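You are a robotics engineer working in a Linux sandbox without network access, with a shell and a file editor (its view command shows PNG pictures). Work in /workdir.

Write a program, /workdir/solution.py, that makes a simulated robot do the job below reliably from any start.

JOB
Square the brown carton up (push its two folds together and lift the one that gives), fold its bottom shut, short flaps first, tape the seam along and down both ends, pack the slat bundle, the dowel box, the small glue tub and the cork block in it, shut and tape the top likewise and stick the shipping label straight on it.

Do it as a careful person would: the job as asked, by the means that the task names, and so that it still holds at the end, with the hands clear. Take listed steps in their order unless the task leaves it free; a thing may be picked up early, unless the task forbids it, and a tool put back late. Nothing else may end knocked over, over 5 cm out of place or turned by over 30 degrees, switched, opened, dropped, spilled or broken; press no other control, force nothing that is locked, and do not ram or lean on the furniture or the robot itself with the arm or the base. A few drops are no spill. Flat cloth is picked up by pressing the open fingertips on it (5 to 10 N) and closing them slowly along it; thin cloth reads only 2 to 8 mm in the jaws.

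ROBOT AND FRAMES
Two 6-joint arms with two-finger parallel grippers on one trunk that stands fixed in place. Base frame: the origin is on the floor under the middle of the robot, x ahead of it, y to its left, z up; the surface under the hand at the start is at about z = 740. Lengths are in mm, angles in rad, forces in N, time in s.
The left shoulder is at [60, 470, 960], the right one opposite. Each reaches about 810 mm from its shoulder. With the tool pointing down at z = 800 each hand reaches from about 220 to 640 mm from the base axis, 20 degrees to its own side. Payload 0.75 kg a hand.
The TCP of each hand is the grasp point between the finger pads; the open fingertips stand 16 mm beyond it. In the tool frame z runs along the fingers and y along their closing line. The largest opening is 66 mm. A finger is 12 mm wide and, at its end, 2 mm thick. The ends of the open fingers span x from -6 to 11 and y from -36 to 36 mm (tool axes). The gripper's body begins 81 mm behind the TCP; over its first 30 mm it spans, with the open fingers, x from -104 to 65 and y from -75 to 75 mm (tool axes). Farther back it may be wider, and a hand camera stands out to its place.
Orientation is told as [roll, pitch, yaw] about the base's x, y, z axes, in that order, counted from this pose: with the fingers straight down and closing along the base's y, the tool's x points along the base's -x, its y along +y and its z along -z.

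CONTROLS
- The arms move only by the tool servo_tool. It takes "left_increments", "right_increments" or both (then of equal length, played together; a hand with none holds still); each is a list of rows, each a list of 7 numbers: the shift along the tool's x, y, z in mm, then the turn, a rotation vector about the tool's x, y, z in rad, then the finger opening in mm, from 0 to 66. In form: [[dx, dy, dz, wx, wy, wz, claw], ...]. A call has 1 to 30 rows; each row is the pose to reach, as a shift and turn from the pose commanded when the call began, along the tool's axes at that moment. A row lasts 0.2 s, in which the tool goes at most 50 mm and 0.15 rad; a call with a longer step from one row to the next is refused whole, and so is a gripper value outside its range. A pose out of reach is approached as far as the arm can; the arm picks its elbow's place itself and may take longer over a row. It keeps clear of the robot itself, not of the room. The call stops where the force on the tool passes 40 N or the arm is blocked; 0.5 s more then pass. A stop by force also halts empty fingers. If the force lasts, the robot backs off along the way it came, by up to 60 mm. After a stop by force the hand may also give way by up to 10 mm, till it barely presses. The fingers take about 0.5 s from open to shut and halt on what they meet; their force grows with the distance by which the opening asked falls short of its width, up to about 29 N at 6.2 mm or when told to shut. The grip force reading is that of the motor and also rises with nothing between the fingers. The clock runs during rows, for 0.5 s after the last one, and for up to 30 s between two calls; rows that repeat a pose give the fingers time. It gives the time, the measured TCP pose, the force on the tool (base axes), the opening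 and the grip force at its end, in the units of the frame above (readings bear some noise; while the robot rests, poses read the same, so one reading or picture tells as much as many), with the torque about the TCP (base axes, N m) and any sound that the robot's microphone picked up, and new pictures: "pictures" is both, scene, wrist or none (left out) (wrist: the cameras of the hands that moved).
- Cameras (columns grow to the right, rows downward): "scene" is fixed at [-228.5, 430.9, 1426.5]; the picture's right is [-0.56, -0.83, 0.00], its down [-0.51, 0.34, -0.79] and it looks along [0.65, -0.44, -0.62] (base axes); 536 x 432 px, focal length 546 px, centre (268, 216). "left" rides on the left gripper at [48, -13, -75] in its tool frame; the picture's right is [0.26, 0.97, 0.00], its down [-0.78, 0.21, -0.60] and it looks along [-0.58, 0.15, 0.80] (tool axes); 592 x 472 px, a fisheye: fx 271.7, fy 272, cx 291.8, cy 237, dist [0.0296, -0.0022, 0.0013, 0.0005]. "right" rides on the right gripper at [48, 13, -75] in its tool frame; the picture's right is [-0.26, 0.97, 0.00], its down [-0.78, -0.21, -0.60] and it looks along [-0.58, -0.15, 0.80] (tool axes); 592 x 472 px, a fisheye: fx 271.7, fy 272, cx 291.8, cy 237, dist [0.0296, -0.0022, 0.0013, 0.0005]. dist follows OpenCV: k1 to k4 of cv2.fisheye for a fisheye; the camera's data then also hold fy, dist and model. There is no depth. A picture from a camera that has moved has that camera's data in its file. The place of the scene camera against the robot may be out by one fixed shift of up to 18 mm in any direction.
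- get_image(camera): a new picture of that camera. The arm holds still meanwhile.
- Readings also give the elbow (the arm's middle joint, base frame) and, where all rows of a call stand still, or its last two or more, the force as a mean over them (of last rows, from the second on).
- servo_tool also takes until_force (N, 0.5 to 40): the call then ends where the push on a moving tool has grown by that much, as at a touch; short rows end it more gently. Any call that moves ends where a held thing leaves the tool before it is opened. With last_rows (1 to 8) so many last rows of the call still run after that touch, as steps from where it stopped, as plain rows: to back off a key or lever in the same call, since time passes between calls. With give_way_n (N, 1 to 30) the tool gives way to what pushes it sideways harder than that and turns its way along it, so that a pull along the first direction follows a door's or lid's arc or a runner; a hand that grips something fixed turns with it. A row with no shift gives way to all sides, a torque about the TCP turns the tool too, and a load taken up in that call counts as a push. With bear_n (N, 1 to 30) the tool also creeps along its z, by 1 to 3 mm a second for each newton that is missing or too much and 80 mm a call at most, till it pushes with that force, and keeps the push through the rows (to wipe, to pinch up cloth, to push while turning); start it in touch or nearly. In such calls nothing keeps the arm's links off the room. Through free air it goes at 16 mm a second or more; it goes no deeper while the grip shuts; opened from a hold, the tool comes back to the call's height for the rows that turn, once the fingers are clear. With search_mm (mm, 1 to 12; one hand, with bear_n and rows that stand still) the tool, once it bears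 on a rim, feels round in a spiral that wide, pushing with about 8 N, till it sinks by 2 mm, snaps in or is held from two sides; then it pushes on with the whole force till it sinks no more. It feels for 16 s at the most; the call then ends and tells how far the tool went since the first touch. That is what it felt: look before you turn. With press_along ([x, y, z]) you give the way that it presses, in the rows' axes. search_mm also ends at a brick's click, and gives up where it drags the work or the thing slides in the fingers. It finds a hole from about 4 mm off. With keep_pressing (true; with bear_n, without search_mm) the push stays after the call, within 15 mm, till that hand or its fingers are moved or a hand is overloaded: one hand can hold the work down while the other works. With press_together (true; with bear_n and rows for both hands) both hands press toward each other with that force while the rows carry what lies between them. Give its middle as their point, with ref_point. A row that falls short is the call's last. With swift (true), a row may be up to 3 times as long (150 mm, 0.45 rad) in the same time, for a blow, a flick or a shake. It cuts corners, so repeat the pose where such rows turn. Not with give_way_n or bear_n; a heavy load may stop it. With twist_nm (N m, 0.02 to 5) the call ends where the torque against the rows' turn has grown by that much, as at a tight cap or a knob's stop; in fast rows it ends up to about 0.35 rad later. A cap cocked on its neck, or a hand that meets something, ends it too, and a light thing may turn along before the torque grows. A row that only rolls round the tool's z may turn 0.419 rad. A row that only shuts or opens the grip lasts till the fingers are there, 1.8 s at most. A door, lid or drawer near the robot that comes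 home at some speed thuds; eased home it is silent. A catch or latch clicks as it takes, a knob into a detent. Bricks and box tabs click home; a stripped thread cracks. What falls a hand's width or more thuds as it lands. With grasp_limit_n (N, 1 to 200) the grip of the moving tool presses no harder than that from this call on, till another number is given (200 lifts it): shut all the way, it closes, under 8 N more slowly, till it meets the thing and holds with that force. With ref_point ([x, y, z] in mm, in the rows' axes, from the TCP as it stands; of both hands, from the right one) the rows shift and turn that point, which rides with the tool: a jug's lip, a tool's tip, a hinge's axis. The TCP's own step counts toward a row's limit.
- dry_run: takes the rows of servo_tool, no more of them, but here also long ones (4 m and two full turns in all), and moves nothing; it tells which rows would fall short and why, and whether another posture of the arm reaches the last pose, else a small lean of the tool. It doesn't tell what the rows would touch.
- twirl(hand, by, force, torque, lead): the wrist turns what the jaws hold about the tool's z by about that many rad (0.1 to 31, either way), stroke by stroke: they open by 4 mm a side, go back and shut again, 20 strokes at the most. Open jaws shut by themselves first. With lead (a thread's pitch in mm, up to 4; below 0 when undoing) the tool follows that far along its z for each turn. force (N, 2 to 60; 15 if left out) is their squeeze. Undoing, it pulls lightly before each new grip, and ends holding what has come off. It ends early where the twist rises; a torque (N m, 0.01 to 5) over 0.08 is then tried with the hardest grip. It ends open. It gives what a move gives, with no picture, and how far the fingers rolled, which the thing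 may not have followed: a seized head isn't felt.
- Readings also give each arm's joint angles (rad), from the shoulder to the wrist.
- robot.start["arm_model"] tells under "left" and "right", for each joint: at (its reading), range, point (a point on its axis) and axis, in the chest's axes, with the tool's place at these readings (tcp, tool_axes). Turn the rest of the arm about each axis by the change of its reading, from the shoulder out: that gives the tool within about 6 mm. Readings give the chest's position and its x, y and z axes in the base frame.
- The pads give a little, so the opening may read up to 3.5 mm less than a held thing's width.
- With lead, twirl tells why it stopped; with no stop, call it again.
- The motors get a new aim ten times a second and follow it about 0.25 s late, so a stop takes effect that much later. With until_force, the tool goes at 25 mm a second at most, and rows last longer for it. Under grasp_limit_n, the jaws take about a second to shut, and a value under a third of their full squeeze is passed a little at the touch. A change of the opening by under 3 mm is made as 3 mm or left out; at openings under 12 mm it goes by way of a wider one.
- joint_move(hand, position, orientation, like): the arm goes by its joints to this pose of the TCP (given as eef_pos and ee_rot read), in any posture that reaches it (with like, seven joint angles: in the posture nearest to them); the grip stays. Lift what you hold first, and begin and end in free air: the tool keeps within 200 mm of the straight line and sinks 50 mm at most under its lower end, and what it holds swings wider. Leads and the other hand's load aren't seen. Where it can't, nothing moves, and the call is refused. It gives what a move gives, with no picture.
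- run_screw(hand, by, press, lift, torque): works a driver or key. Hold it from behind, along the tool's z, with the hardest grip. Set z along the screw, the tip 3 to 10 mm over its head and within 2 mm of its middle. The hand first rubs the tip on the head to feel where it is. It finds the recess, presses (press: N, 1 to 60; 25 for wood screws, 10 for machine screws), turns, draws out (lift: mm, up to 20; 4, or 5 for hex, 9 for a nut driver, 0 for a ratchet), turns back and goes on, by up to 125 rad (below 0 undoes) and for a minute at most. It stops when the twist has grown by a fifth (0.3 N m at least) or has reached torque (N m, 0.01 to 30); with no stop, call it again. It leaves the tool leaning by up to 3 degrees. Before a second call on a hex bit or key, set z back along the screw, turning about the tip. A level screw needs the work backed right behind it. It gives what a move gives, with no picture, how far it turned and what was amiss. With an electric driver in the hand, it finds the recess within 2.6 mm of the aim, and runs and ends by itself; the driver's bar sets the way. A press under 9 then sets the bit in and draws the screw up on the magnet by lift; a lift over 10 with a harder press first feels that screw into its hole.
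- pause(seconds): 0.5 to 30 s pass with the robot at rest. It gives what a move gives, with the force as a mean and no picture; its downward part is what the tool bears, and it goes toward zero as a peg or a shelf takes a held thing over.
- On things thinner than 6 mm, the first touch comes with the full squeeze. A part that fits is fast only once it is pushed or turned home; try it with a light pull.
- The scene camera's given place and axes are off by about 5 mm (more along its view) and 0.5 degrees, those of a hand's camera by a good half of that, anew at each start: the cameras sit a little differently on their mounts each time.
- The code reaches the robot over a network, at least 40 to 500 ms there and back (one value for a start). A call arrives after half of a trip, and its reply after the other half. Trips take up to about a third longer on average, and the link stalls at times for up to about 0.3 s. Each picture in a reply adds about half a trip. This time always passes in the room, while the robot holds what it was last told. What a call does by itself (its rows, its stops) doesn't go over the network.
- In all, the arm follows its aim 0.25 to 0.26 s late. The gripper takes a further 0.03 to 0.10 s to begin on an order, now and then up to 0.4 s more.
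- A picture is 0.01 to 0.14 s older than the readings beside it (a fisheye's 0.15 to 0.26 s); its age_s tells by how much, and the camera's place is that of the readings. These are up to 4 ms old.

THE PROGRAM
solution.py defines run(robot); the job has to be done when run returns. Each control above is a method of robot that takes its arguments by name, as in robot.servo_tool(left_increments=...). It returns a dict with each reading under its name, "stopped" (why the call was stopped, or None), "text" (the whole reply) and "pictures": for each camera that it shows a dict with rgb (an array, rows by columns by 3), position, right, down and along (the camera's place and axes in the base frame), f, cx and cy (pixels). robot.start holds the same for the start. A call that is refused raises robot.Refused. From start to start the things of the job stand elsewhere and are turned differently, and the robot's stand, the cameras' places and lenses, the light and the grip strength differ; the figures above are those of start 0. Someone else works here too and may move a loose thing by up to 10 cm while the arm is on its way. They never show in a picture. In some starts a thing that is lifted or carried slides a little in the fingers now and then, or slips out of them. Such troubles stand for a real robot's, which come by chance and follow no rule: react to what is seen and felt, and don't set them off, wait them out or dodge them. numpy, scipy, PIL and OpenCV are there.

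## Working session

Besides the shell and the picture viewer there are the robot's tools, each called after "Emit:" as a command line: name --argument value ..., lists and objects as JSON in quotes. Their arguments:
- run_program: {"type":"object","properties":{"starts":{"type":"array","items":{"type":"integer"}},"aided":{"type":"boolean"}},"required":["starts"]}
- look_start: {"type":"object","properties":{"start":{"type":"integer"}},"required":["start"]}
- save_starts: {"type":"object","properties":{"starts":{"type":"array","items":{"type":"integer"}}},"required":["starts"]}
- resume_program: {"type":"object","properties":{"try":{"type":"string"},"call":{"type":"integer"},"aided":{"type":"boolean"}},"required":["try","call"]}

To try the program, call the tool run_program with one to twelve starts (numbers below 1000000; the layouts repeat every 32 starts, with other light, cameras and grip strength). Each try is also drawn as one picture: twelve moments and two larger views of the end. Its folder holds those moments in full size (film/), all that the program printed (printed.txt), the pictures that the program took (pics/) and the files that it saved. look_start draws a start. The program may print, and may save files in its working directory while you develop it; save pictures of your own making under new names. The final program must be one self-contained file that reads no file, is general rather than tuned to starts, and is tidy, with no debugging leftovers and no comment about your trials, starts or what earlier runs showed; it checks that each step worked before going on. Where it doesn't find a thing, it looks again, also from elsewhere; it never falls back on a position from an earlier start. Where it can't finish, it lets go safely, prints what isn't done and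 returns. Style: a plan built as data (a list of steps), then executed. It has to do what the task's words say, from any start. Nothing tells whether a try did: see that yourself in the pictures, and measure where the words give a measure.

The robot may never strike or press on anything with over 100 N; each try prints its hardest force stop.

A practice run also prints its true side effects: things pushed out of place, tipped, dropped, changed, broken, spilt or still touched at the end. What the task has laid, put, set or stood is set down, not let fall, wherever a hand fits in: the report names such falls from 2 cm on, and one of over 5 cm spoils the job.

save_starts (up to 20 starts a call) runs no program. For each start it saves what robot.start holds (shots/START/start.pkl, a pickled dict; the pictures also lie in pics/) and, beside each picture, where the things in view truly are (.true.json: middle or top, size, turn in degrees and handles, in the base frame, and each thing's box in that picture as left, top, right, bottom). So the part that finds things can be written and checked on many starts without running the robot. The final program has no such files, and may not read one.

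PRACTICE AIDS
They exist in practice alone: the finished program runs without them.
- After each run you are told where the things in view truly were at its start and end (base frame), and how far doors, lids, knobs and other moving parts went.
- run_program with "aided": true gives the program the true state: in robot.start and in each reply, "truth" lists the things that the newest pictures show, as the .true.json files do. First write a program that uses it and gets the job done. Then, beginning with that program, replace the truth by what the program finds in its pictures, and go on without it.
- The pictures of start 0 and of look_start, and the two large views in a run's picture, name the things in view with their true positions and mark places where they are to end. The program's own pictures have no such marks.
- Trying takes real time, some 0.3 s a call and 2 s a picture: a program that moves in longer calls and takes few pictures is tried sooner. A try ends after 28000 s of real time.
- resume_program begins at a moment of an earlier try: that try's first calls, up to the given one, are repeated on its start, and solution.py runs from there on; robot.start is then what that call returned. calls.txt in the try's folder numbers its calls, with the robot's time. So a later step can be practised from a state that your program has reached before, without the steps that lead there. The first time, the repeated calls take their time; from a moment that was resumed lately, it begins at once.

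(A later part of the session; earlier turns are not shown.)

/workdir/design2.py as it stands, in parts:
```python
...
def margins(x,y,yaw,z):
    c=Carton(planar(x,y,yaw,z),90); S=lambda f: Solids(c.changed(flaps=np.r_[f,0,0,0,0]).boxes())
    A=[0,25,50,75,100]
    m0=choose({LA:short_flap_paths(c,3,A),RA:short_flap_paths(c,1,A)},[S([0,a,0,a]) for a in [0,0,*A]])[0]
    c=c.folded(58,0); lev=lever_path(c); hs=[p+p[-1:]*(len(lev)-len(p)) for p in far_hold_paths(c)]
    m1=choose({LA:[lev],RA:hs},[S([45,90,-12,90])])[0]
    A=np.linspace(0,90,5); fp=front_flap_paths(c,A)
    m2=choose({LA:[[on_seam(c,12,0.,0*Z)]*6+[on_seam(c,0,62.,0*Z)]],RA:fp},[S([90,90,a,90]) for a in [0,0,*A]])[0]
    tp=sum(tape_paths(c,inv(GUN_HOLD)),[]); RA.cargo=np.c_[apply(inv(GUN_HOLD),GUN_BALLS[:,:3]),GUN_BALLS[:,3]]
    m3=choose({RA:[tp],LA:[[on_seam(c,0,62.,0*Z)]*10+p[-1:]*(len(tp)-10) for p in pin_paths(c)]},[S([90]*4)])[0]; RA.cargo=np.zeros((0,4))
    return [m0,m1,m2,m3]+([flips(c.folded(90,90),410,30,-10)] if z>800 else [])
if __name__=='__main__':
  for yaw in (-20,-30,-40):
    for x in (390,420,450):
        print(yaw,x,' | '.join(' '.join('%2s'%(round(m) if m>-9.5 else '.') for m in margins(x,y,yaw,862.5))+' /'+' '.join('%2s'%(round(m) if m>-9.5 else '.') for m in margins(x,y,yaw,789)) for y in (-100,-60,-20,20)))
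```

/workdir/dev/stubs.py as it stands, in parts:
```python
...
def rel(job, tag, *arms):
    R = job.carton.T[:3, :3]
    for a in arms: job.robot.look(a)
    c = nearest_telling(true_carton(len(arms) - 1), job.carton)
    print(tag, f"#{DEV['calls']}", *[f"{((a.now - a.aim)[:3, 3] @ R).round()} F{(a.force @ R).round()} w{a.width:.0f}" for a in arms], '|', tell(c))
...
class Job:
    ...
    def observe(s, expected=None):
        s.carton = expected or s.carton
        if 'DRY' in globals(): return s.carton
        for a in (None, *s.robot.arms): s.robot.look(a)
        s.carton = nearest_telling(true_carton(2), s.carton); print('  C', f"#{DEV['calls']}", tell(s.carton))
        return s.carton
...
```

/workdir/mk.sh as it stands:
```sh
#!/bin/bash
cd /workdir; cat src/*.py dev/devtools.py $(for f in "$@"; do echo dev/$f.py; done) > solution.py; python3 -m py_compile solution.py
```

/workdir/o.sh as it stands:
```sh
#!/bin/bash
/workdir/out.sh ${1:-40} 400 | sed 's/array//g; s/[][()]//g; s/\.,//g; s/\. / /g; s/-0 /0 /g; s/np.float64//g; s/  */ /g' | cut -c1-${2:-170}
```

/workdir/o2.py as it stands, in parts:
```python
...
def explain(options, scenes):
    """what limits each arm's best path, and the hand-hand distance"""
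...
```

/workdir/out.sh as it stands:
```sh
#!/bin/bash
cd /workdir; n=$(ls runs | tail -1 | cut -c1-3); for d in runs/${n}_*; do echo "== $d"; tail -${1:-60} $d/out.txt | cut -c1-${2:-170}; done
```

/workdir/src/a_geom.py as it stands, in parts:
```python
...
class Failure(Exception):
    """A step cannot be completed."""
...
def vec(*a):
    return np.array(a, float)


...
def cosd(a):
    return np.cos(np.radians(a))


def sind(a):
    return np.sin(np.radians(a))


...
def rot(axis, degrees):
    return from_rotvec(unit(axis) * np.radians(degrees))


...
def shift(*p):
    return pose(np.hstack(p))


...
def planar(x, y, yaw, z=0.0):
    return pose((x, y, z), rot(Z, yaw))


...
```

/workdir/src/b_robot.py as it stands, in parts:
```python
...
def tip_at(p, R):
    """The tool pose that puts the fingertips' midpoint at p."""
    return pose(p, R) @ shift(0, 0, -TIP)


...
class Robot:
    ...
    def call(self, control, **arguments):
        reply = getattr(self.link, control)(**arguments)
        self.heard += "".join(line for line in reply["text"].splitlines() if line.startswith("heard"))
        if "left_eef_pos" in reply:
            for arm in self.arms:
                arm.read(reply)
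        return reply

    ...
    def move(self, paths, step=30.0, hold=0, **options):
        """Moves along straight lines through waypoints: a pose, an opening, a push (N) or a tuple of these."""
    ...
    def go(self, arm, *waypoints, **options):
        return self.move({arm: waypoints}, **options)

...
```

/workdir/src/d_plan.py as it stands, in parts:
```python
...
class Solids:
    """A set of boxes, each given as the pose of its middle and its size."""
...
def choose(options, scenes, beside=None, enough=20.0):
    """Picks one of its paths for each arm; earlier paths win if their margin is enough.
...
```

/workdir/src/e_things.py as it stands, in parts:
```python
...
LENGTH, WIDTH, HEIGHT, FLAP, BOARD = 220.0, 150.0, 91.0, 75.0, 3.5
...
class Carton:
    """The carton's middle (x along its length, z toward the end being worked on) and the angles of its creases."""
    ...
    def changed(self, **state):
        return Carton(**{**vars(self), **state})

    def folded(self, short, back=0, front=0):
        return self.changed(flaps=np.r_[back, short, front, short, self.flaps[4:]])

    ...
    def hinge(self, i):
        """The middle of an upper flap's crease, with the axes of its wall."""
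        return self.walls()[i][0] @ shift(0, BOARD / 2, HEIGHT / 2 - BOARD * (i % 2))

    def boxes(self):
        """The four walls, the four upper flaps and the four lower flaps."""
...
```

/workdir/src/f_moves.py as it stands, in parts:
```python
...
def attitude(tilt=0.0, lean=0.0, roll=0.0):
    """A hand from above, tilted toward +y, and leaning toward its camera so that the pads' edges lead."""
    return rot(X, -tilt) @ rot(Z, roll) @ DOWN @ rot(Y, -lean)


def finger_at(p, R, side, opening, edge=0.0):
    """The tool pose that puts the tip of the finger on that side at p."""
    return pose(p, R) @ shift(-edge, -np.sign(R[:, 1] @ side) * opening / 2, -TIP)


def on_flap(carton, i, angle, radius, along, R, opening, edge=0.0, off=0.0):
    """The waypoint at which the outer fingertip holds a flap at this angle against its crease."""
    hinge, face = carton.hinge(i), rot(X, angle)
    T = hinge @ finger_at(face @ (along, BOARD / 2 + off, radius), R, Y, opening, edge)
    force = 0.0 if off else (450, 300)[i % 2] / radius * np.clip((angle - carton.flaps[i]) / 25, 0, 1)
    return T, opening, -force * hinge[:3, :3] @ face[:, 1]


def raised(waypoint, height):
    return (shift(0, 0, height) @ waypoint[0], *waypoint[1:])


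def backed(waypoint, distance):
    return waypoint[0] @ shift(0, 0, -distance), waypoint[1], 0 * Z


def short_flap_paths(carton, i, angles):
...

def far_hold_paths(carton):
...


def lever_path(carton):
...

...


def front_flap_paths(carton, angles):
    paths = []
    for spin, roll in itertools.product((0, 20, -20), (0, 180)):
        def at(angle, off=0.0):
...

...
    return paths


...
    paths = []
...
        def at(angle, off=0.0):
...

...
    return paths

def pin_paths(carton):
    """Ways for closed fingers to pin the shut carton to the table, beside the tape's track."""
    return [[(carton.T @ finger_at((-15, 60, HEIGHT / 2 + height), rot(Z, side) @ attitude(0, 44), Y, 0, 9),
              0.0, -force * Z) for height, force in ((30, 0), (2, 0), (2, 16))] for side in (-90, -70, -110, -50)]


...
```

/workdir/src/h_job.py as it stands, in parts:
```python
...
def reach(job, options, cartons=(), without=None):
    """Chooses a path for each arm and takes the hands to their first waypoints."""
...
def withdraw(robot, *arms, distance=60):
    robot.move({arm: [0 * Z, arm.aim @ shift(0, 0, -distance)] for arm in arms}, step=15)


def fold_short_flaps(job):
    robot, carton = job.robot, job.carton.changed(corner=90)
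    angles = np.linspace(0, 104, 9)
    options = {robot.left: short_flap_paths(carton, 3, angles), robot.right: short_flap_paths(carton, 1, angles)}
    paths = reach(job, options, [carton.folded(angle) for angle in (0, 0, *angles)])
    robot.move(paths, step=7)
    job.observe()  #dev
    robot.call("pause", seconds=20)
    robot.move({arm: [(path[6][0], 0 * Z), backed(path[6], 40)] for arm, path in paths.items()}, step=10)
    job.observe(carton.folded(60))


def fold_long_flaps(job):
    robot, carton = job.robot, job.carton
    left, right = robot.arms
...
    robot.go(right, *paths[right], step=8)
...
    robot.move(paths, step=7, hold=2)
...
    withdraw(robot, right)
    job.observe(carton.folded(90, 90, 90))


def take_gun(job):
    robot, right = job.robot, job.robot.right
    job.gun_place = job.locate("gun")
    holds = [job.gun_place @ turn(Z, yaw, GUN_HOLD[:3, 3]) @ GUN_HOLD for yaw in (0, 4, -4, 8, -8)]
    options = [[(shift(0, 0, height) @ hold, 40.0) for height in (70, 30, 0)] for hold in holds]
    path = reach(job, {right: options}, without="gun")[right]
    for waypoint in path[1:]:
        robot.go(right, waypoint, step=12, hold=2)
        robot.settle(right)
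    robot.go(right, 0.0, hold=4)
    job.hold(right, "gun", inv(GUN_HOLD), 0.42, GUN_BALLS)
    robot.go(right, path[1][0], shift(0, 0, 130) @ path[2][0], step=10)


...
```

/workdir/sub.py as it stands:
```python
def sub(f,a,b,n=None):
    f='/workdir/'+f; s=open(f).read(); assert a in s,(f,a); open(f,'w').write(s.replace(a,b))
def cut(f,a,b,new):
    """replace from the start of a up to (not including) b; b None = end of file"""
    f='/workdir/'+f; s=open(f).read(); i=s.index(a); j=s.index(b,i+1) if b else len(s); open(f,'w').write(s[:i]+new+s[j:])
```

```bash
cd /workdir
python3 - <<'EOF'
from sub import *
f='src/f_moves.py'
cut(f,'def far_hold_paths','def pin_paths','''def far_hold_paths(carton):
    """Ways for closed fingers to hold the far short flap down, out of the front flap's way."""
    angles = np.linspace(carton.flaps[1], 95, 4)
    return [[raised(on_flap(carton, 1, angles[0], 54, -24, R, 0.0), height) for height in (70, 8)]
            + [on_flap(carton, 1, angle, 54, -24, R, 0.0) for angle in angles[1:]]
            for roll in (-90, -60, -120, 90) for R in [rot(Y, -12) @ attitude(0, 6, roll)]]


def lever_path(carton):
    """Astride the front flap, one fingertip keeps the near short flap down while the other tips the long one over it."""
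    def astride(inward, tilt, opening, force=7.5):
        T = carton.hinge(2) @ finger_at((78, -inward, -4), attitude(-tilt, 38 + tilt / 8, 180), -Y, opening, 9)
        return T, opening, -force * Z

    return [backed(astride(24, 0, 46.0), 90), backed(astride(24, 0, 46.0), 32), astride(22, 0, 46.0),
            astride(12, 0, 20.0), astride(11, 20, 15.0), astride(11, 48, 14.0)]


def front_flap_paths(carton, angles):
    paths = []
    for spin, roll in itertools.product((0, 20, -20), (0, 180)):
        def at(angle, off=0.0):
            R = rot(rot(X, angle)[:, 1], spin) @ attitude(np.interp(angle, (45, 90), (20, 30)), 0, roll)
            return on_flap(carton, 2, angle, 52, -40, R, 16.0, off=off)

        paths.append([raised(at(angles[0], 18), 35), at(angles[0], 16), *map(at, angles)])
    return paths


def back_flap_paths(carton, angles):
    """Ways to fold the back flap that end with a fingertip on either side of the seam."""
    paths = []
    for first, last in itertools.product((0, 20, -20, 35, -35), (0, -20)):
        def at(angle, off=0.0):
            spin, tilt = np.interp(angle, (20, 80), (first, last)), np.interp(angle, (0, 45, 90), (22, 30, 22))
            return on_flap(carton, 0, angle, 60, -62, rot(rot(X, angle)[:, 1], spin) @ attitude(tilt), 30.0, off=off)

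        hold = carton.T @ tip_at((-62, 0, HEIGHT / 2 + 5), attitude(0, 30))
        paths.append([raised(at(angles[0], 12), 30), at(angles[0], 10), *map(at, angles),
                      (hold, 32.0, -9 * Z), (hold, 32.0, -18 * Z)])
    return paths


''')
cut('src/h_job.py','def fold_long_flaps','def take_gun','''def fold_long_flaps(job):
    robot, carton = job.robot, job.carton
    left, right = robot.arms
    paths = reach(job, {left: [lever_path(carton)], right: far_hold_paths(carton)}, [carton.folded(90, 0, 40)])
    robot.go(right, *paths[right], step=8)
    robot.go(left, *paths[left], step=6, hold=2)
    rel(job, 'lever', left, right)  #dev
    withdraw(robot, right, distance=95)
    job.observe(carton.folded(88, 0, 35))
    carton, angles = job.carton.folded(90), np.linspace(35, 90, 6)
    path = reach(job, {right: front_flap_paths(carton, angles)}, [carton.folded(90, 0, a) for a in (35, 35, *angles)])[right]
    robot.go(right, *path[:4], step=7, hold=2)
    rel(job, 'taken', left, right)  #dev
    withdraw(robot, left, distance=80)
    rel(job, 'left out', left, right)  #dev
    robot.go(right, *path[4:], -14 * Z, step=7, hold=2)
    job.observe(carton.folded(90, 0, 90))
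    carton, angles = job.carton.folded(90), np.linspace(0, 90, 10)
    paths = reach(job, {left: back_flap_paths(carton, angles)}, [carton.folded(90, a, 90) for a in (0, 0, *angles, 90, 90)])
    robot.move(paths, step=7, hold=2)
    rel(job, 'back', left, right)  #dev
    withdraw(robot, right)
    job.observe(carton.folded(90, 90, 90))


''')
EOF
./mk.sh stubs y1; python3 dry.py 59 fold_short_flaps
python3 - <<'EOF'
from sub import *
cut('design2.py',"    c=c.folded(58,0)","    tp=sum","""    c=c.folded(60); lev=lever_path(c)
    m1=choose({LA:[lev],RA:far_hold_paths(c)},[S([0,90,40,90])])[0]
    A=np.linspace(35,90,6); fp=front_flap_paths(c,A); B=np.linspace(0,90,5); bp=back_flap_paths(c,B)
    m2=choose({LA:[lev[-1:]*4+[backed(lev[-1],80)]],RA:fp},[S([0,90,a,90]) for a in [35,35,*A]])[0]
    m4=choose({LA:bp,RA:[p[-1:] for p in fp]},[S([a,90,90,90]) for a in [0,0,*B,90,90]])[0]
""")
sub('design2.py','[on_seam(c,0,62.,0*Z)]*10','bp[0][-1:]*10'); sub('design2.py','m2,m3]','m2,m4,m3]'); sub('design2.py','c.folded(90,90)','c.folded(90,90,90)')
sub('design2.py','(-20,-30,-40)','(-26,-33,-40)'); sub('design2.py','(390,420,450)','(380,400,420)'); sub('design2.py','(-100,-60,-20,20)','(-90,-65,-40)')
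EOF
python3 design2.py
```

```text
  pick -inf None
left [10]
  ease [34, 29, 26, 26, 9, 20]
  dist [120, 62, 31, 31, 24, 15]
right [-99, -99, -99, -99]
    0 []
    1 []
    2 []
    3 []
    4 []
FAILURE fold_long_flaps the hands cannot get there
-26 380  8  .  2 20 19 20 / 9  5 11 20 19 |  8  .  4 20 19 20 / 8  . 14 20 19 |  .  .  6 20 19 20 / 8  . 15 20 19
-26 400  8  .  . 20 19 20 / 8  . 10 20 19 |  .  .  2 20 19 20 / 8  . 13 20 19 |  .  .  4 20 19 20 / .  . 16 20 19
-26 420  .  .  . 20 19 18 / 8  .  8 20 19 |  .  .  1 20 19 20 / .  . 12 20 19 |  .  .  3 20 19 20 / .  . 15 20 19
-33 380  8  .  2 20 19 20 / 9  . 12 19 18 |  8  .  4 20 19 20 / 9  . 16 19 18 |  8  .  7 20 19 20 / 8  . 16 19 17
-33 400  8  .  1 20 19  8 / 9  . 11 19 19 |  8  .  5 20 19 19 / 8  . 15 19 19 |  .  .  7 20 19 20 / 8  . 16 20 19
-33 420  8  .  2 19 17  . / 8  . 11 20 17 |  .  .  5 20 19  5 / 8  . 14 20 19 |  .  .  8 20 19 16 / .  . 16 20 19
-40 380  9  .  8 19 17  . / 9  . 16 19 13 |  8  . 10 20 19  6 / 9  . 16 19 13 |  8  . 13 20 19 17 / 9  . 16 19 13
-40 400  8  .  9 19 17  . / 9  . 16 19 15 |  8  . 11 20 17  . / 9  . 16 19 15 |  8  . 14 20 19  2 / 8  . 16 19 15
-40 420  8  . 10  . 17  . / 9  . 16 19 17 |  8  . 12 19 17  . / 8  . 16 19 16 |  .  . 15 20 17  . / 8  . 16 20 17
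```

```bash
cd /workdir; python3 - <<'EOF'
from sub import *
sub('src/f_moves.py','rot(Y, -12) @ attitude(0, 6, roll)','rot(Y, 12) @ attitude(0, 6, roll)')
sub('src/f_moves.py','54, -24, R','54, -12, R')
EOF
./mk.sh stubs y1; python3 dry.py 59 fold_short_flaps; python3 design2.py | sed -n 4,6p
```

```text
  pick 9.6 {'left': ([0], array([ 1.28,  0.2 ,  1.68, -0.44,  0.7 ,  0.72])), 'right': ([1], array([ 0.71,  0.61,  0.81,  0.09,  1.56, -2.09]))}
  pick 20.0 {'right': ([0], array([ 0.82,  0.18,  1.53, -0.02,  1.09, -1.5 ]))}
  pick 12.2 {'left': ([4], array([ 0.71,  0.5 ,  1.07,  0.44,  1.29, -0.24]))}
ok fold_long_flaps 54.8
-33 380  8  .  2 20 19 20 / 9  . 12 19 18 |  8  .  4 20 19 20 / 9  . 16 19 18 |  8  .  7 20 19 20 / 8  . 16 19 17
-33 400  8  .  1 20 19  8 / 9  . 11 19 19 |  8  .  5 20 19 19 / 8  . 15 19 19 |  .  .  7 20 19 20 / 8  . 16 20 19
-33 420  8  .  2 19 17  . / 8  . 11 20 17 |  .  .  5 20 19  5 / 8  . 14 20 19 |  .  .  8 20 19 16 / .  . 16 20 19
```

```bash
cd /workdir; cat > /tmp/t.py <<'EOF'
from o2 import *
for z in (862.5,789):
    c=Carton(planar(398,-65,-33,z),90).folded(60); lev=lever_path(c)
    S=lambda f: Solids(c.changed(flaps=np.r_[f,0,0,0,0]).boxes())
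    explain({LA:[lev],RA:far_hold_paths(c)},[S([0,90,40,90])])
EOF
./py /tmp/t.py
```

```text
left [-99]
    0 [([1.4, 0.4, 1.4, -0.6, 1.0, 1.1], 49), ([1.4, 0.4, 1.4, 2.6, -1.0, -2.1], 49)]
    1 [([1.3, 0.5, 1.3, -0.6, 0.9, 1.1], 44), ([1.3, 0.5, 1.3, 2.5, -0.9, -2.1], 44)]
    2 [([1.3, 0.6, 1.3, -0.6, 0.8, 1.1], 42), ([1.3, 0.6, 1.3, 2.5, -0.8, -2.1], 42)]
    3 [([1.3, 0.6, 1.3, -0.6, 0.8, 1.1], 41), ([1.3, 0.6, 1.3, 2.5, -0.8, -2.1], 41)]
    4 [([1.2, 0.5, 1.6, -0.5, 0.4, 1.2], 16), ([1.2, 0.5, 1.6, 2.6, -0.4, -2.0], 16)]
    5 [([1.1, 0.4, 1.8, 2.6, 0.2, -1.7], 4), ([1.1, 0.4, 1.8, -0.5, -0.2, 1.4], 4)]
right [13, 24, 4, 10]
  ease [30, 42, 45, 46, 48]
  dist [107, 53, 41, 34, 23]
left [-99]
    0 [([1.4, 0.5, 1.5, -0.7, 0.8, 1.2], 39), ([1.4, 0.5, 1.5, 2.5, -0.8, -1.9], 39)]
    1 [([1.3, 0.6, 1.4, -0.7, 0.7, 1.2], 35), ([1.3, 0.6, 1.4, 2.4, -0.7, -1.9], 35)]
    2 [([1.3, 0.7, 1.4, -0.7, 0.7, 1.2], 33), ([1.3, 0.7, 1.4, 2.4, -0.7, -1.9], 33)]
    3 [([1.3, 0.7, 1.4, -0.7, 0.7, 1.2], 33), ([1.3, 0.7, 1.4, 2.4, -0.7, -1.9], 33)]
    4 [([1.2, 0.6, 1.6, -0.9, 0.3, 1.5], 7), ([1.2, 0.6, 1.6, 2.3, -0.3, -1.6], 7)]
    5 [([1.1, 0.6, 1.8, 2.9, 0.4, -1.9], 14), ([1.1, 0.6, 1.8, -0.3, -0.4, 1.2], 14)]
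right [13, 24, 4, 10]
  ease [43, 50, 52, 53, 53]
  dist [107, 53, 41, 34, 23]
```

Emit:
resume_program --try "059_start15" --call 111 --aided true

```text
start 15: the program ran to its end; ended at 260 s after 40 calls; force stops 0; side effects: pk carton left bottom is still touched; picture: runs/061_start15/film.png
truly, at the start (base frame, mm): brown carton middle [433.0, 75.0, 742.0], turned -90.0 degrees; slat bundle middle [451.0, 364.0, 755.0], turned -178.0 degrees; brown carton inside top [393.0, 75.0, 818.0], turned -90.0 degrees; dowel box middle [431.0, 476.0, 757.0], turned 71.0 degrees; small glue tub middle [609.0, 54.0, 757.0], turned 3.0 degrees; cork block middle [610.0, 206.0, 754.0], turned 98.0 degrees; shipping label middle [493.0, -445.0, 815.0], turned -90.0 degrees; brown carton back bottom flap middle [349.0, -75.0, 751.0], turned to 0.0 degrees (shut 90.0, open 0.0); brown carton back wall middle [433.0, -75.0, 751.0], turned to 178.0 degrees (shut 90.0, open 0.0); brown carton left wall middle [433.0, 110.0, 748.0], turned to 2.0 degrees (shut 90.0, open 0.0); brown carton left top flap middle [513.0, 110.0, 748.0], turned to 0.0 degrees (shut 90.0, open 0.0); brown carton left bottom flap middle [353.0, 110.0, 748.0], turned to 0.0 degrees (shut 90.0, open 0.0); brown carton front bottom flap middle [349.0, 75.0, 742.0], turned to 0.0 degrees (shut 90.0, open 0.0); brown carton back top flap middle [517.0, -75.0, 751.0], turned to 0.0 degrees (shut 90.0, open 0.0); brown carton front top flap middle [517.0, 75.0, 742.0], turned to 0.0 degrees (shut 90.0, open 0.0); red tape gun middle [462.0, -291.0, 769.0], turned 10.0 degrees
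truly, at the end (base frame, mm): brown carton middle [336.0, -74.0, 861.0], turned -22.0 degrees; slat bundle middle [451.0, 364.0, 755.0], turned -178.0 degrees; dowel box middle [431.0, 476.0, 757.0], turned 71.0 degrees; small glue tub middle [609.0, 54.0, 757.0], turned 3.0 degrees; cork block middle [610.0, 206.0, 754.0], turned 98.0 degrees; brown carton back bottom flap middle [397.0, 66.0, 945.0], turned to 1.0 degrees (shut 90.0, open 0.0); brown carton back wall middle [398.0, 67.0, 861.0], turned to 91.5 degrees (shut 90.0, open 0.0); brown carton front bottom flap middle [340.0, -64.0, 944.0], turned to 16.5 degrees (shut 90.0, open 0.0); brown carton left bottom flap middle [298.0, 23.0, 907.0], turned to 84.8 degrees (shut 90.0, open 0.0); brown carton right bottom flap middle [437.0, -31.0, 913.0], turned to 75.7 degrees (shut 90.0, open 0.0); brown carton left wall middle [263.0, 39.0, 861.0], turned to 88.5 degrees (shut 90.0, open 0.0); brown carton back top flap middle [398.0, 67.0, 778.0], turned to 0.1 degrees (shut 90.0, open 0.0); brown carton right wall middle [471.0, -46.0, 861.0], turned to 88.5 degrees (shut 90.0, open 0.0); brown carton left top flap middle [263.0, 39.0, 782.0], turned to 0.0 degrees (shut 90.0, open 0.0); brown carton right top flap middle [471.0, -46.0, 782.0], turned to -0.0 degrees (shut 90.0, open 0.0); brown carton front top flap middle [337.0, -74.0, 778.0], turned to 0.4 degrees (shut 90.0, open 0.0)
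truly, parts that move: brown carton back bottom flap turns from 90 (shut) to 0 (open) degrees: 0 at the start, -1.5 to 1 on the way, 1 at the end; brown carton back wall turns from 90 (shut) to 0 (open) degrees: 178 at the start, 87.6 to 178 on the way, 91.5 at the end; brown carton left wall turns from 90 (shut) to 0 (open) degrees: 2 at the start, 2 to 92.4 on the way, 88.5 at the end; brown carton left top flap turns from 90 (shut) to 0 (open) degrees: 0 at the start, 0 to 0 on the way, 0 at the end; brown carton left bottom flap turns from 90 (shut) to 0 (open) degrees: 0 at the start, 0 to 94.1 on the way, 84.8 at the end; brown carton front bottom flap turns from 90 (shut) to 0 (open) degrees: 0 at the start, -1.5 to 41.7 on the way, 16.5 at the end; brown carton back top flap turns from 90 (shut) to 0 (open) degrees: 0 at the start, 0 to 1.2 on the way, 0.1 at the end; brown carton front top flap turns from 90 (shut) to 0 (open) degrees: 0 at the start, -3 to 0.4 on the way, 0.4 at the end
```

```bash
cd /workdir; ./o.sh 40 170
```

```text
== runs/061_start15
restored 059_start15/ck_197.6_465.pkl fold_short_flaps 0.3
 pick 9.6 {'left': 0, 1.28, 0.2 , 1.68, -0.44, 0.7 , 0.72, 'right': 1, 0.71, 0.61, 0.81, 0.09, 1.56, -2.09}
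lever #122 -4 -7 2 F-1 -2 7 w12 0 2 -1 F0 0 3 w0 | 407 -71 863 yaw -56.7 z 0 0 1 corner 92.4 -1 96 32 91 1 0 0 0.
 C #126 407 -71 863 yaw -56.6 z 0 0 1 corner 92.4 -1 88 32 91 1 0 -1 0.
 pick 20.0 {'right': 0, 0.84, 0.12, 1.61, -0.1 , 1.07, -1.29}
taken #132 -1 0 2 F2 0 6 w14 0 2 6 F0 -8 5 w16 | 417 -65 863 yaw -53.9 z 0 0 1 corner 90.6 -1 87 42 92 1 0 -3 0.
left out #135 -3 -1 0 F 8 0 -3 w15 2 2 1 F 0 -4 1 w16 | 402 -10 878 yaw -51.8 z 0.18 0.14 0.97 corner 88.5 -1 77 19 86 1 0 -1 0.
 C #139 416 9 875 yaw -49.8 z 0.09 -0.05 1 corner 88.2 -1 77 21 86 1 0 -1 0.
 pick 19.2 {'left': 4, 0.58, 0.52, 0.99, 0.47, 1.51, -0.33}
back #147 -3 2 -20 F8 1 2 w33 2 -8 -15 F0 0 2 w16 | 367 -9 863 yaw -22.4 z 0 0 1 corner 88.6 1 76 16 85 0 0 0 0.
 C #151 367 -9 863 yaw -22.1 z 0 0 1 corner 88.5 1 76 16 85 0 0 0 0.
CK fold_long_flaps call 151 t=260
```

```bash
cd /workdir
python3 - <<'EOF'
from sub import *
f='src/f_moves.py'
cut(f,'def far_hold_paths','def front_flap_paths','''def lever_paths(carton):
    """Astride the front flap, one fingertip folds the near short flap down; then the hand tips the long flap over it."""
    paths = []
    for lean in (14, 8, 22):
        def at(angle, inward, tilt, opening, off=0.0):
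            radial, normal = vec(-sind(angle), 0, cosd(angle)), vec(cosd(angle), 0, sind(angle))
            tip = vec(LENGTH / 2 + 2, -inward, -BOARD) + 40 * radial + (2 + off) * normal
            force = 0.0 if off else 7.5 * np.clip((angle - carton.flaps[3]) / 25, 0, 1)
            return carton.hinge(2) @ finger_at(tip, attitude(-tilt, lean, 180), -Y, opening, 9), opening, -force * Z

        rest = carton.flaps[3]
        paths.append([raised(at(rest, 22, 0, 44.0, 6), height) for height in (80, 40)]
                     + [at(rest, 10, 0, 24.0, 8), *(at(angle, 10, 0, 24.0) for angle in np.linspace(rest, 94, 4)),
                        at(94, 9, 10, 14.0), at(94, 7, 25, 12.0), at(94, 6, 44, 12.0)])
    return paths


def lever_exit(T):
    """The way out from under the front flap, with fingers that open as they get room."""
    return [(T @ shift(0, 0, -distance), opening, 0 * Z) for distance, opening in ((6, 16.0), (16, 28.0), (30, 40.0), (95, 40.0))]


''')
cut('design2.py',"    c=c.folded(60)","    A=np.linspace(35","""    c=c.folded(60); lv=lever_paths(c)
    m1,pk=choose({LA:lv,RA:[p[-1:] for p in short_flap_paths(c,1,A)]},[S([-8,90,0,90])]*7+[S([-8,90,35,90])]*3); lev=pk[LA][0] if pk else lv[0]
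""")
sub('design2.py','[backed(lev[-1],80)]','lever_exit(lev[-1][0])[-1:]'); sub('design2.py','(-26,-33,-40)','(-33,-40)')
EOF
python3 design2.py
cat > /tmp/t.py <<'EOF'
from o2 import *
for z in (862.5,789):
    c=Carton(planar(398,-65,-33,z),90).folded(60); lev=lever_paths(c)
    S=lambda f: Solids(c.changed(flaps=np.r_[f,0,0,0,0]).boxes())
    explain({LA:lev,RA:[p[-1:]*10 for p in short_flap_paths(c,1,[0,95])]},[S([-8,90,0,90])]*7+[S([-8,90,35,90])]*3)
EOF
./py /tmp/t.py
```

```text
-33 380  8  .  2 20 19 20 / 9  8  2 19 18 |  8  8  3 20 19 20 / 9  8  2 19 18 |  8  8  2 20 19 20 / 8  8  1 19 17
-33 400  8  .  2 20 19  8 / 9  8  3 19 19 |  8  8  3 20 19 19 / 8  8  2 19 19 |  .  8  2 20 19 20 / 8  8  2 20 19
-33 420  8  .  2 19 17  . / 8  8  3 20 17 |  .  4  3 20 19  5 / 8  8  2 20 19 |  .  .  2 20 19 16 / .  4  2 20 19
-40 380  9  8  3 19 17  . / 9  8  2 19 13 |  8  8  3 20 19  6 / 9  9  2 19 13 |  8  8  2 20 19 17 / 9  9  2 19 13
-40 400  8  8  3 19 17  . / 9  8  3 19 15 |  8  8  3 20 17  . / 9  8  2 19 15 |  8  8  2 20 19  2 / 8  9  2 19 15
-40 420  8  .  2  . 17  . / 9  8  3 19 17 |  8  8  3 19 17  . / 8  8  2 19 16 |  .  8  2 20 17  . / 8  9  2 20 17
left [-99, -99, 9]
  ease [17, 29, 36, 36, 35, 36, 36, 46, 36, 26]
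  dist [96, 63, 40, 34, 26, 18, 11, 19, 16, 9]
right [14, 8, 14, 8, 14, 8]
  ease [29, 29, 29, 29, 29, 29, 29, 29, 29, 29]
  dist [14, 14, 14, 14, 14, 14, 14, 19, 19, 19]
  hands [104, 92, 81, 75, 70, 66, 64, 48, 42, 41]
left [8, -99, 9]
  ease [36, 41, 44, 43, 43, 43, 42, 40, 25, 21]
  dist [96, 63, 40, 34, 26, 18, 11, 19, 16, 9]
right [14, 8, 14, 8, 14, 8]
  ease [33, 33, 33, 33, 33, 33, 33, 33, 33, 33]
  dist [14, 14, 14, 14, 14, 14, 14, 19, 19, 19]
  hands [93, 89, 81, 75, 70, 66, 64, 48, 42, 41]
```

```bash
cd /workdir; python3 - <<'EOF'
from sub import *
f='src/f_moves.py'
sub(f,'for lean in (14, 8, 22):','for lean in (22, 30):')
sub(f,'            return carton.hinge(2) @ finger_at(tip, attitude(-tilt, lean, 180), -Y, opening, 9), opening, -force * Z','            R = attitude(-tilt, lean - tilt / 5, 180)\n            return carton.hinge(2) @ finger_at(tip, R, -Y, opening, 9), opening, -force * Z')
sub(f,'[at(rest, 10, 0, 24.0, 8), *(at(angle, 10, 0, 24.0)','[at(rest, 12, 0, 26.0, 8), *(at(angle, 12, 0, 26.0)')
sub(f,'at(94, 9, 10, 14.0), at(94, 7, 25, 12.0), at(94, 6, 44, 12.0)','at(94, 11, 10, 16.0), at(94, 9, 25, 12.0), at(94, 8, 44, 12.0)')
sub(f,'angle, 52, -40, R','angle, 52, -48, R')
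cut('src/h_job.py','def fold_short_flaps','def take_gun','''def fold_short_flaps(job):
    """Creases both short flaps; the right hand stays on the far one."""
    robot, carton = job.robot, job.carton.changed(corner=90)
    left, right = robot.arms
    angles = np.linspace(0, 96, 9)
    options = {left: short_flap_paths(carton, 3, angles), right: short_flap_paths(carton, 1, angles)}
    paths = reach(job, options, [carton.folded(angle) for angle in (0, 0, *angles)])
    robot.move(paths, step=7)
    robot.call("pause", seconds=15)
    robot.go(left, *paths[left][-2:-5:-1], (paths[left][-5][0], 0 * Z), backed(paths[left][-5], 40), step=10)
    job.observe(carton.changed(flaps=np.r_[0, 94, 0, 55, carton.flaps[4:]]))


def fold_long_flaps(job):
    robot, carton = job.robot, job.carton
    left, right = robot.arms
    paths = reach(job, {left: lever_paths(carton)}, [carton.folded(90, -8, angle) for angle in [0] * 7 + [35] * 3])
    robot.move(paths, step=6, hold=2)
    rel(job, 'lever', left, right)  #dev
    withdraw(robot, right, distance=95)
    job.observe(carton.folded(88, 0, 35))
    carton, angles = job.carton.folded(90), np.linspace(35, 90, 6)
    path = reach(job, {right: front_flap_paths(carton, angles)}, [carton.folded(90, 0, a) for a in (35, 35, *angles)])[right]
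    robot.go(right, *path[:4], step=7, hold=2)
    rel(job, 'taken', left, right)  #dev
    for w in lever_exit(left.aim): robot.go(left, w, step=6, hold=2); rel(job, 'exit', left, right)  #dev
    robot.go(right, *path[4:], -14 * Z, step=7, hold=2)
    job.observe(carton.folded(90, 0, 90))
    if job.carton.flaps[2] < 80: raise Failure("front")  #dev
    carton, angles = job.carton.folded(90), np.linspace(0, 90, 10)
    paths = reach(job, {left: back_flap_paths(carton, angles)}, [carton.folded(90, a, 90) for a in (0, 0, *angles, 90, 90)])
    robot.move(paths, step=7, hold=2)
    rel(job, 'back', left, right)  #dev
    withdraw(robot, right)
    job.observe(carton.folded(90, 90, 90))


''')
EOF
./mk.sh stubs y1; python3 dry.py 42 stand
```

```text
  pick 7.9 {'left': ([0], array([ 1.07,  0.29,  1.39, -0.12,  1.09,  1.89])), 'right': ([3], array([ 0.49,  0.49,  1.12,  0.48,  1.34, -0.43]))}
ok fold_short_flaps 22.8
  pick 6.6 {'left': ([0], array([ 1.19,  0.53,  0.94, -0.15,  1.32,  0.42]))}
  pick 19.7 {'right': ([1], array([0.78, 0.19, 1.52, 0.  , 1.09, 1.57]))}
  pick 19.2 {'left': ([4], array([ 0.71,  0.46,  1.15,  0.43,  1.25, -0.22]))}
ok fold_long_flaps 72.6
```

Emit:
resume_program --try "042_start15" --call 96 --aided true

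```text
start 15: the program ran to its end; ended at 233 s after 45 calls; force stops 0; side effects: pk carton left bottom is still touched; pk carton front bottom is still touched; picture: runs/062_start15/film.png
truly, at the start (base frame, mm): brown carton middle [433.0, 75.0, 742.0], turned -90.0 degrees; slat bundle middle [451.0, 364.0, 755.0], turned -178.0 degrees; brown carton inside top [393.0, 75.0, 818.0], turned -90.0 degrees; dowel box middle [431.0, 476.0, 757.0], turned 71.0 degrees; small glue tub middle [609.0, 54.0, 757.0], turned 3.0 degrees; cork block middle [610.0, 206.0, 754.0], turned 98.0 degrees; shipping label middle [493.0, -445.0, 815.0], turned -90.0 degrees; brown carton back bottom flap middle [349.0, -75.0, 751.0], turned to 0.0 degrees (shut 90.0, open 0.0); brown carton back wall middle [433.0, -75.0, 751.0], turned to 178.0 degrees (shut 90.0, open 0.0); brown carton left wall middle [433.0, 110.0, 748.0], turned to 2.0 degrees (shut 90.0, open 0.0); brown carton left top flap middle [513.0, 110.0, 748.0], turned to 0.0 degrees (shut 90.0, open 0.0); brown carton left bottom flap middle [353.0, 110.0, 748.0], turned to 0.0 degrees (shut 90.0, open 0.0); brown carton front bottom flap middle [349.0, 75.0, 742.0], turned to 0.0 degrees (shut 90.0, open 0.0); brown carton back top flap middle [517.0, -75.0, 751.0], turned to 0.0 degrees (shut 90.0, open 0.0); brown carton front top flap middle [517.0, 75.0, 742.0], turned to 0.0 degrees (shut 90.0, open 0.0); red tape gun middle [462.0, -291.0, 769.0], turned 10.0 degrees
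truly, at the end (base frame, mm): brown carton middle [393.0, -44.0, 919.0], turned -42.0 degrees; slat bundle middle [451.0, 364.0, 755.0], turned -178.0 degrees; brown carton inside top [451.0, 20.0, 920.0], turned -42.0 degrees; dowel box middle [431.0, 476.0, 757.0], turned 71.0 degrees; small glue tub middle [609.0, 54.0, 757.0], turned 3.0 degrees; cork block middle [610.0, 206.0, 754.0], turned 98.0 degrees; shipping label middle [493.0, -445.0, 815.0], turned -90.0 degrees; brown carton front bottom flap middle [425.0, -10.0, 987.0], turned to 17.2 degrees (shut 90.0, open 0.0); brown carton left bottom flap middle [398.0, 70.0, 926.0], turned to 85.3 degrees (shut 90.0, open 0.0); brown carton front top flap middle [367.0, -72.0, 844.0], turned to -1.2 degrees (shut 90.0, open 0.0); brown carton right wall middle [523.0, -68.0, 883.0], turned to 89.2 degrees (shut 90.0, open 0.0); brown carton right bottom flap middle [510.0, -26.0, 927.0], turned to 78.4 degrees (shut 90.0, open 0.0); brown carton left wall middle [356.0, 81.0, 886.0], turned to 89.2 degrees (shut 90.0, open 0.0); brown carton right top flap middle [498.0, -94.0, 811.0], turned to -0.0 degrees (shut 90.0, open 0.0); brown carton left top flap middle [331.0, 55.0, 814.0], turned to 0.0 degrees (shut 90.0, open 0.0); brown carton back bottom flap middle [511.0, 86.0, 925.0], turned to -1.4 degrees (shut 90.0, open 0.0)
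truly, parts that move: brown carton back bottom flap turns from 90 (shut) to 0 (open) degrees: 0 at the start, -1.5 to 0 on the way, -1.4 at the end; brown carton back wall turns from 90 (shut) to 0 (open) degrees: 178 at the start, 89.5 to 178 on the way, 91.2 at the end; brown carton left wall turns from 90 (shut) to 0 (open) degrees: 2 at the start, 2 to 90.5 on the way, 89.2 at the end; brown carton left top flap turns from 90 (shut) to 0 (open) degrees: 0 at the start, 0 to 0 on the way, 0 at the end; brown carton left bottom flap turns from 90 (shut) to 0 (open) degrees: 0 at the start, 0 to 97.5 on the way, 85.3 at the end; brown carton front bottom flap turns from 90 (shut) to 0 (open) degrees: 0 at the start, -1.5 to 44.8 on the way, 17.2 at the end; brown carton back top flap turns from 90 (shut) to 0 (open) degrees: 0 at the start, 0 to 3.7 on the way, 3.7 at the end; brown carton front top flap turns from 90 (shut) to 0 (open) degrees: 0 at the start, -1.2 to 0.7 on the way, -1.2 at the end
```

```bash
cd /workdir; ./o.sh 40 170
```

```text
== runs/062_start15
restored 042_start15/ck_152.7_376.pkl stand 0.2
 pick 7.9 {'left': 0, 1.07, 0.29, 1.39, -0.12, 1.09, 1.89, 'right': 3, 0.49, 0.49, 1.12, 0.48, 1.34, -0.43}
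 C #109 413 -58 863 yaw -46.6 z 0 0 1 corner 87.4 -2 97 -2 55 1 0 0 0.
CK fold_short_flaps call 109 t=194
 pick 6.4 {'left': 0, 1.19, 0.53, 0.95, -0.14, 1.31, 0.38}
lever #115 0 1 1 F-5 -1 5 w12 3 -1 -2 F-1 -2 3 w22 | 417 -56 863 yaw -48.9 z 0 0 1 corner 90.5 -1 98 34 92 1 0 0 0.
 C #119 418 -56 863 yaw -48.9 z 0 0 1 corner 90.4 -1 86 34 92 1 0 0 0.
 pick 19.7 {'right': 1, 0.79, 0.19, 1.51, -0.03, 1.09, 1.65}
taken #125 2 7 1 F-1 1 5 w13 -1 3 5 F -1 -11 3 w16 | 424 -50 863 yaw -46.7 z 0 0 1 corner 89.8 -1 86 45 93 3 0 0 0.
exit #128 1 6 -1 F 9 0 -2 w16 -2 4 4 F0 -8 3 w16 | 426 -47 863 yaw -47.3 z 0 0 1 corner 89.7 -1 86 44 90 4 0 0 0.
exit #131 1 3 -1 F12 -1 -1 w28 -1 4 5 F-1 -7 2 w16 | 430 -40 863 yaw -47.4 z 0 0 1 corner 89.7 -1 86 39 88 4 0 0 0.
exit #134 0 2 -2 F11 0 -2 w40 0 4 2 F-1 -4 0 w16 | 437 -19 866 yaw -41.4 z 0.02 0.02 1 corner 88.8 -1 79 20 87 4 0 -1 0.
exit #137 1 2 -1 F 1 0 -4 w40 1 4 2 F-1 -4 1 w16 | 439 1 885 yaw -41.8 z 0.3 0.34 0.89 corner 89.2 -1 78 17 85 4 0 -1 0.
 C #141 439 2 886 yaw -41.7 z 0.31 0.33 0.89 corner 89.2 -1 78 17 85 4 0 -1 0.
FAILURE fold_long_flaps front
```

```bash
cd /workdir; python3 - <<'EOF'
from sub import *
f='src/f_moves.py'
sub(f,'attitude(np.interp(angle, (45, 90), (20, 30)), 0, roll)','attitude(np.interp(angle, (45, 90), (22, 14)), 0, roll)')
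sub(f,'angle, 52, -48, R, 16.0, off=off)','angle, 54, -48, R, 30.0 * (angle < 85), off=off)')
EOF
./mk.sh stubs y1; python3 dry.py 62 fold_short_flaps
```

```text
  pick 6.4 {'left': ([0], array([ 1.19,  0.53,  0.95, -0.14,  1.31,  0.38]))}
  pick -0.2 {'right': ([1], array([ 0.79,  0.19,  1.51, -0.01,  1.06,  1.6 ]))}
  pick -7.4 {'left': ([4], array([ 0.71,  0.52,  1.05,  0.44,  1.29, -0.23]))}
left [-99, -99, -99, -99, 23, -99, -99, -99, 23, -99]
  ease [45, 49, 49, 48, 45, 38, 31, 26, 23, 22, 24, 25, 35, 35]
  dist [83, 57, 53, 56, 60, 65, 71, 75, 79, 79, 78, 75, 58, 58]
FAILURE fold_long_flaps the hands cannot get there
```

Emit:
resume_program --try "062_start15" --call 109 --aided true

```text
start 15: the program ran to its end; ended at 234 s after 32 calls; force stops 0; side effects: pk carton left bottom is still touched; pk carton front bottom is still touched; picture: runs/063_start15/film.png
truly, at the start (base frame, mm): brown carton middle [433.0, 75.0, 742.0], turned -90.0 degrees; slat bundle middle [451.0, 364.0, 755.0], turned -178.0 degrees; brown carton inside top [393.0, 75.0, 818.0], turned -90.0 degrees; dowel box middle [431.0, 476.0, 757.0], turned 71.0 degrees; small glue tub middle [609.0, 54.0, 757.0], turned 3.0 degrees; cork block middle [610.0, 206.0, 754.0], turned 98.0 degrees; shipping label middle [493.0, -445.0, 815.0], turned -90.0 degrees; brown carton back bottom flap middle [349.0, -75.0, 751.0], turned to 0.0 degrees (shut 90.0, open 0.0); brown carton back wall middle [433.0, -75.0, 751.0], turned to 178.0 degrees (shut 90.0, open 0.0); brown carton left wall middle [433.0, 110.0, 748.0], turned to 2.0 degrees (shut 90.0, open 0.0); brown carton left top flap middle [513.0, 110.0, 748.0], turned to 0.0 degrees (shut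 90.0, open 0.0); brown carton left bottom flap middle [353.0, 110.0, 748.0], turned to 0.0 degrees (shut 90.0, open 0.0); brown carton front bottom flap middle [349.0, 75.0, 742.0], turned to 0.0 degrees (shut 90.0, open 0.0); brown carton back top flap middle [517.0, -75.0, 751.0], turned to 0.0 degrees (shut 90.0, open 0.0); brown carton front top flap middle [517.0, 75.0, 742.0], turned to 0.0 degrees (shut 90.0, open 0.0); red tape gun middle [462.0, -291.0, 769.0], turned 10.0 degrees
truly, at the end (base frame, mm): brown carton middle [373.0, -27.0, 891.0], turned -54.0 degrees; slat bundle middle [451.0, 364.0, 755.0], turned -178.0 degrees; brown carton inside top [443.0, 6.0, 930.0], turned -54.0 degrees; dowel box middle [431.0, 476.0, 757.0], turned 71.0 degrees; small glue tub middle [609.0, 54.0, 757.0], turned 3.0 degrees; cork block middle [610.0, 206.0, 754.0], turned 98.0 degrees; shipping label middle [493.0, -445.0, 815.0], turned -90.0 degrees; brown carton front bottom flap middle [393.0, -49.0, 969.0], turned to 7.5 degrees (shut 90.0, open 0.0); brown carton right bottom flap middle [491.0, -60.0, 921.0], turned to 62.1 degrees (shut 90.0, open 0.0); brown carton left bottom flap middle [404.0, 59.0, 960.0], turned to 84.9 degrees (shut 90.0, open 0.0); brown carton left wall middle [376.0, 102.0, 931.0], turned to 88.9 degrees (shut 90.0, open 0.0); brown carton right wall middle [498.0, -69.0, 853.0], turned to 88.9 degrees (shut 90.0, open 0.0); brown carton back bottom flap middle [516.0, 35.0, 972.0], turned to -1.4 degrees (shut 90.0, open 0.0); brown carton front top flap middle [357.0, -3.0, 812.0], turned to -2.1 degrees (shut 90.0, open 0.0); brown carton left top flap middle [361.0, 125.0, 856.0], turned to 0.0 degrees (shut 90.0, open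 0.0); brown carton back wall middle [500.0, 60.0, 894.0], turned to 91.1 degrees (shut 90.0, open 0.0)
truly, parts that move: brown carton back bottom flap turns from 90 (shut) to 0 (open) degrees: 0 at the start, -1.5 to 0 on the way, -1.4 at the end; brown carton back wall turns from 90 (shut) to 0 (open) degrees: 178 at the start, 89.5 to 178 on the way, 91.1 at the end; brown carton left wall turns from 90 (shut) to 0 (open) degrees: 2 at the start, 2 to 90.5 on the way, 88.9 at the end; brown carton left top flap turns from 90 (shut) to 0 (open) degrees: 0 at the start, 0 to 0 on the way, 0 at the end; brown carton left bottom flap turns from 90 (shut) to 0 (open) degrees: 0 at the start, 0 to 97.5 on the way, 84.9 at the end; brown carton front bottom flap turns from 90 (shut) to 0 (open) degrees: 0 at the start, -1.5 to 37.9 on the way, 7.5 at the end; brown carton back top flap turns from 90 (shut) to 0 (open) degrees: 0 at the start, 0 to 3.8 on the way, 1.4 at the end; brown carton front top flap turns from 90 (shut) to 0 (open) degrees: 0 at the start, -2.1 to 0.7 on the way, -2.1 at the end
```

```bash
cd /workdir; ./o.sh 40 170
```

```text
== runs/063_start15
restored 062_start15/ck_194.1_450.pkl fold_short_flaps 0.2
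 pick 6.4 {'left': 0, 1.19, 0.53, 0.95, -0.14, 1.31, 0.38}
lever #115 0 1 1 F-7 -1 6 w12 3 -1 -2 F-2 0 4 w22 | 417 -56 863 yaw -48.9 z 0 0 1 corner 90.5 -1 98 34 92 1 0 0 0.
 C #119 418 -56 863 yaw -48.9 z 0 0 1 corner 90.5 -1 86 34 92 1 0 0 0.
 pick 3.7 {'right': 1, 0.79, 0.2 , 1.5 , -0.03, 1.06, 1.65}
taken #125 1 6 1 F-4 0 4 w11 3 2 6 F 0 -9 5 w30 | 423 -52 863 yaw -47.5 z 0 0 1 corner 90.1 -1 86 38 91 4 0 0 0.
exit #128 1 4 -2 F11 1 -1 w16 2 2 2 F 0 -5 1 w30 | 425 -40 864 yaw -43.5 z 0 0 1 corner 89.4 -1 84 30 92 2 0 0 0.
exit #131 0 0 0 F12 1 -1 w28 2 2 1 F 0 -3 1 w30 | 427 -31 863 yaw -42.2 z 0 0 1 corner 89.5 -1 80 19 86 2 0 0 0.
exit #134 0 1 -3 F11 0 -2 w40 2 2 1 F0 -4 1 w30 | 435 -23 866 yaw -45.0 z 0.01 -0.01 1 corner 89.6 -1 79 16 86 1 0 -2 0.
exit #137 0 1 0 F 3 0 -4 w40 2 2 1 F 0 -3 1 w30 | 443 1 892 yaw -64.3 z 0.15 -0.29 0.95 corner 89.7 -1 78 15 86 1 0 -1 0.
 C #141 437 11 894 yaw -54.2 z 0.18 -0.3 0.94 corner 88.9 -1 62 8 85 1 0 -2 0.
FAILURE fold_long_flaps front
```

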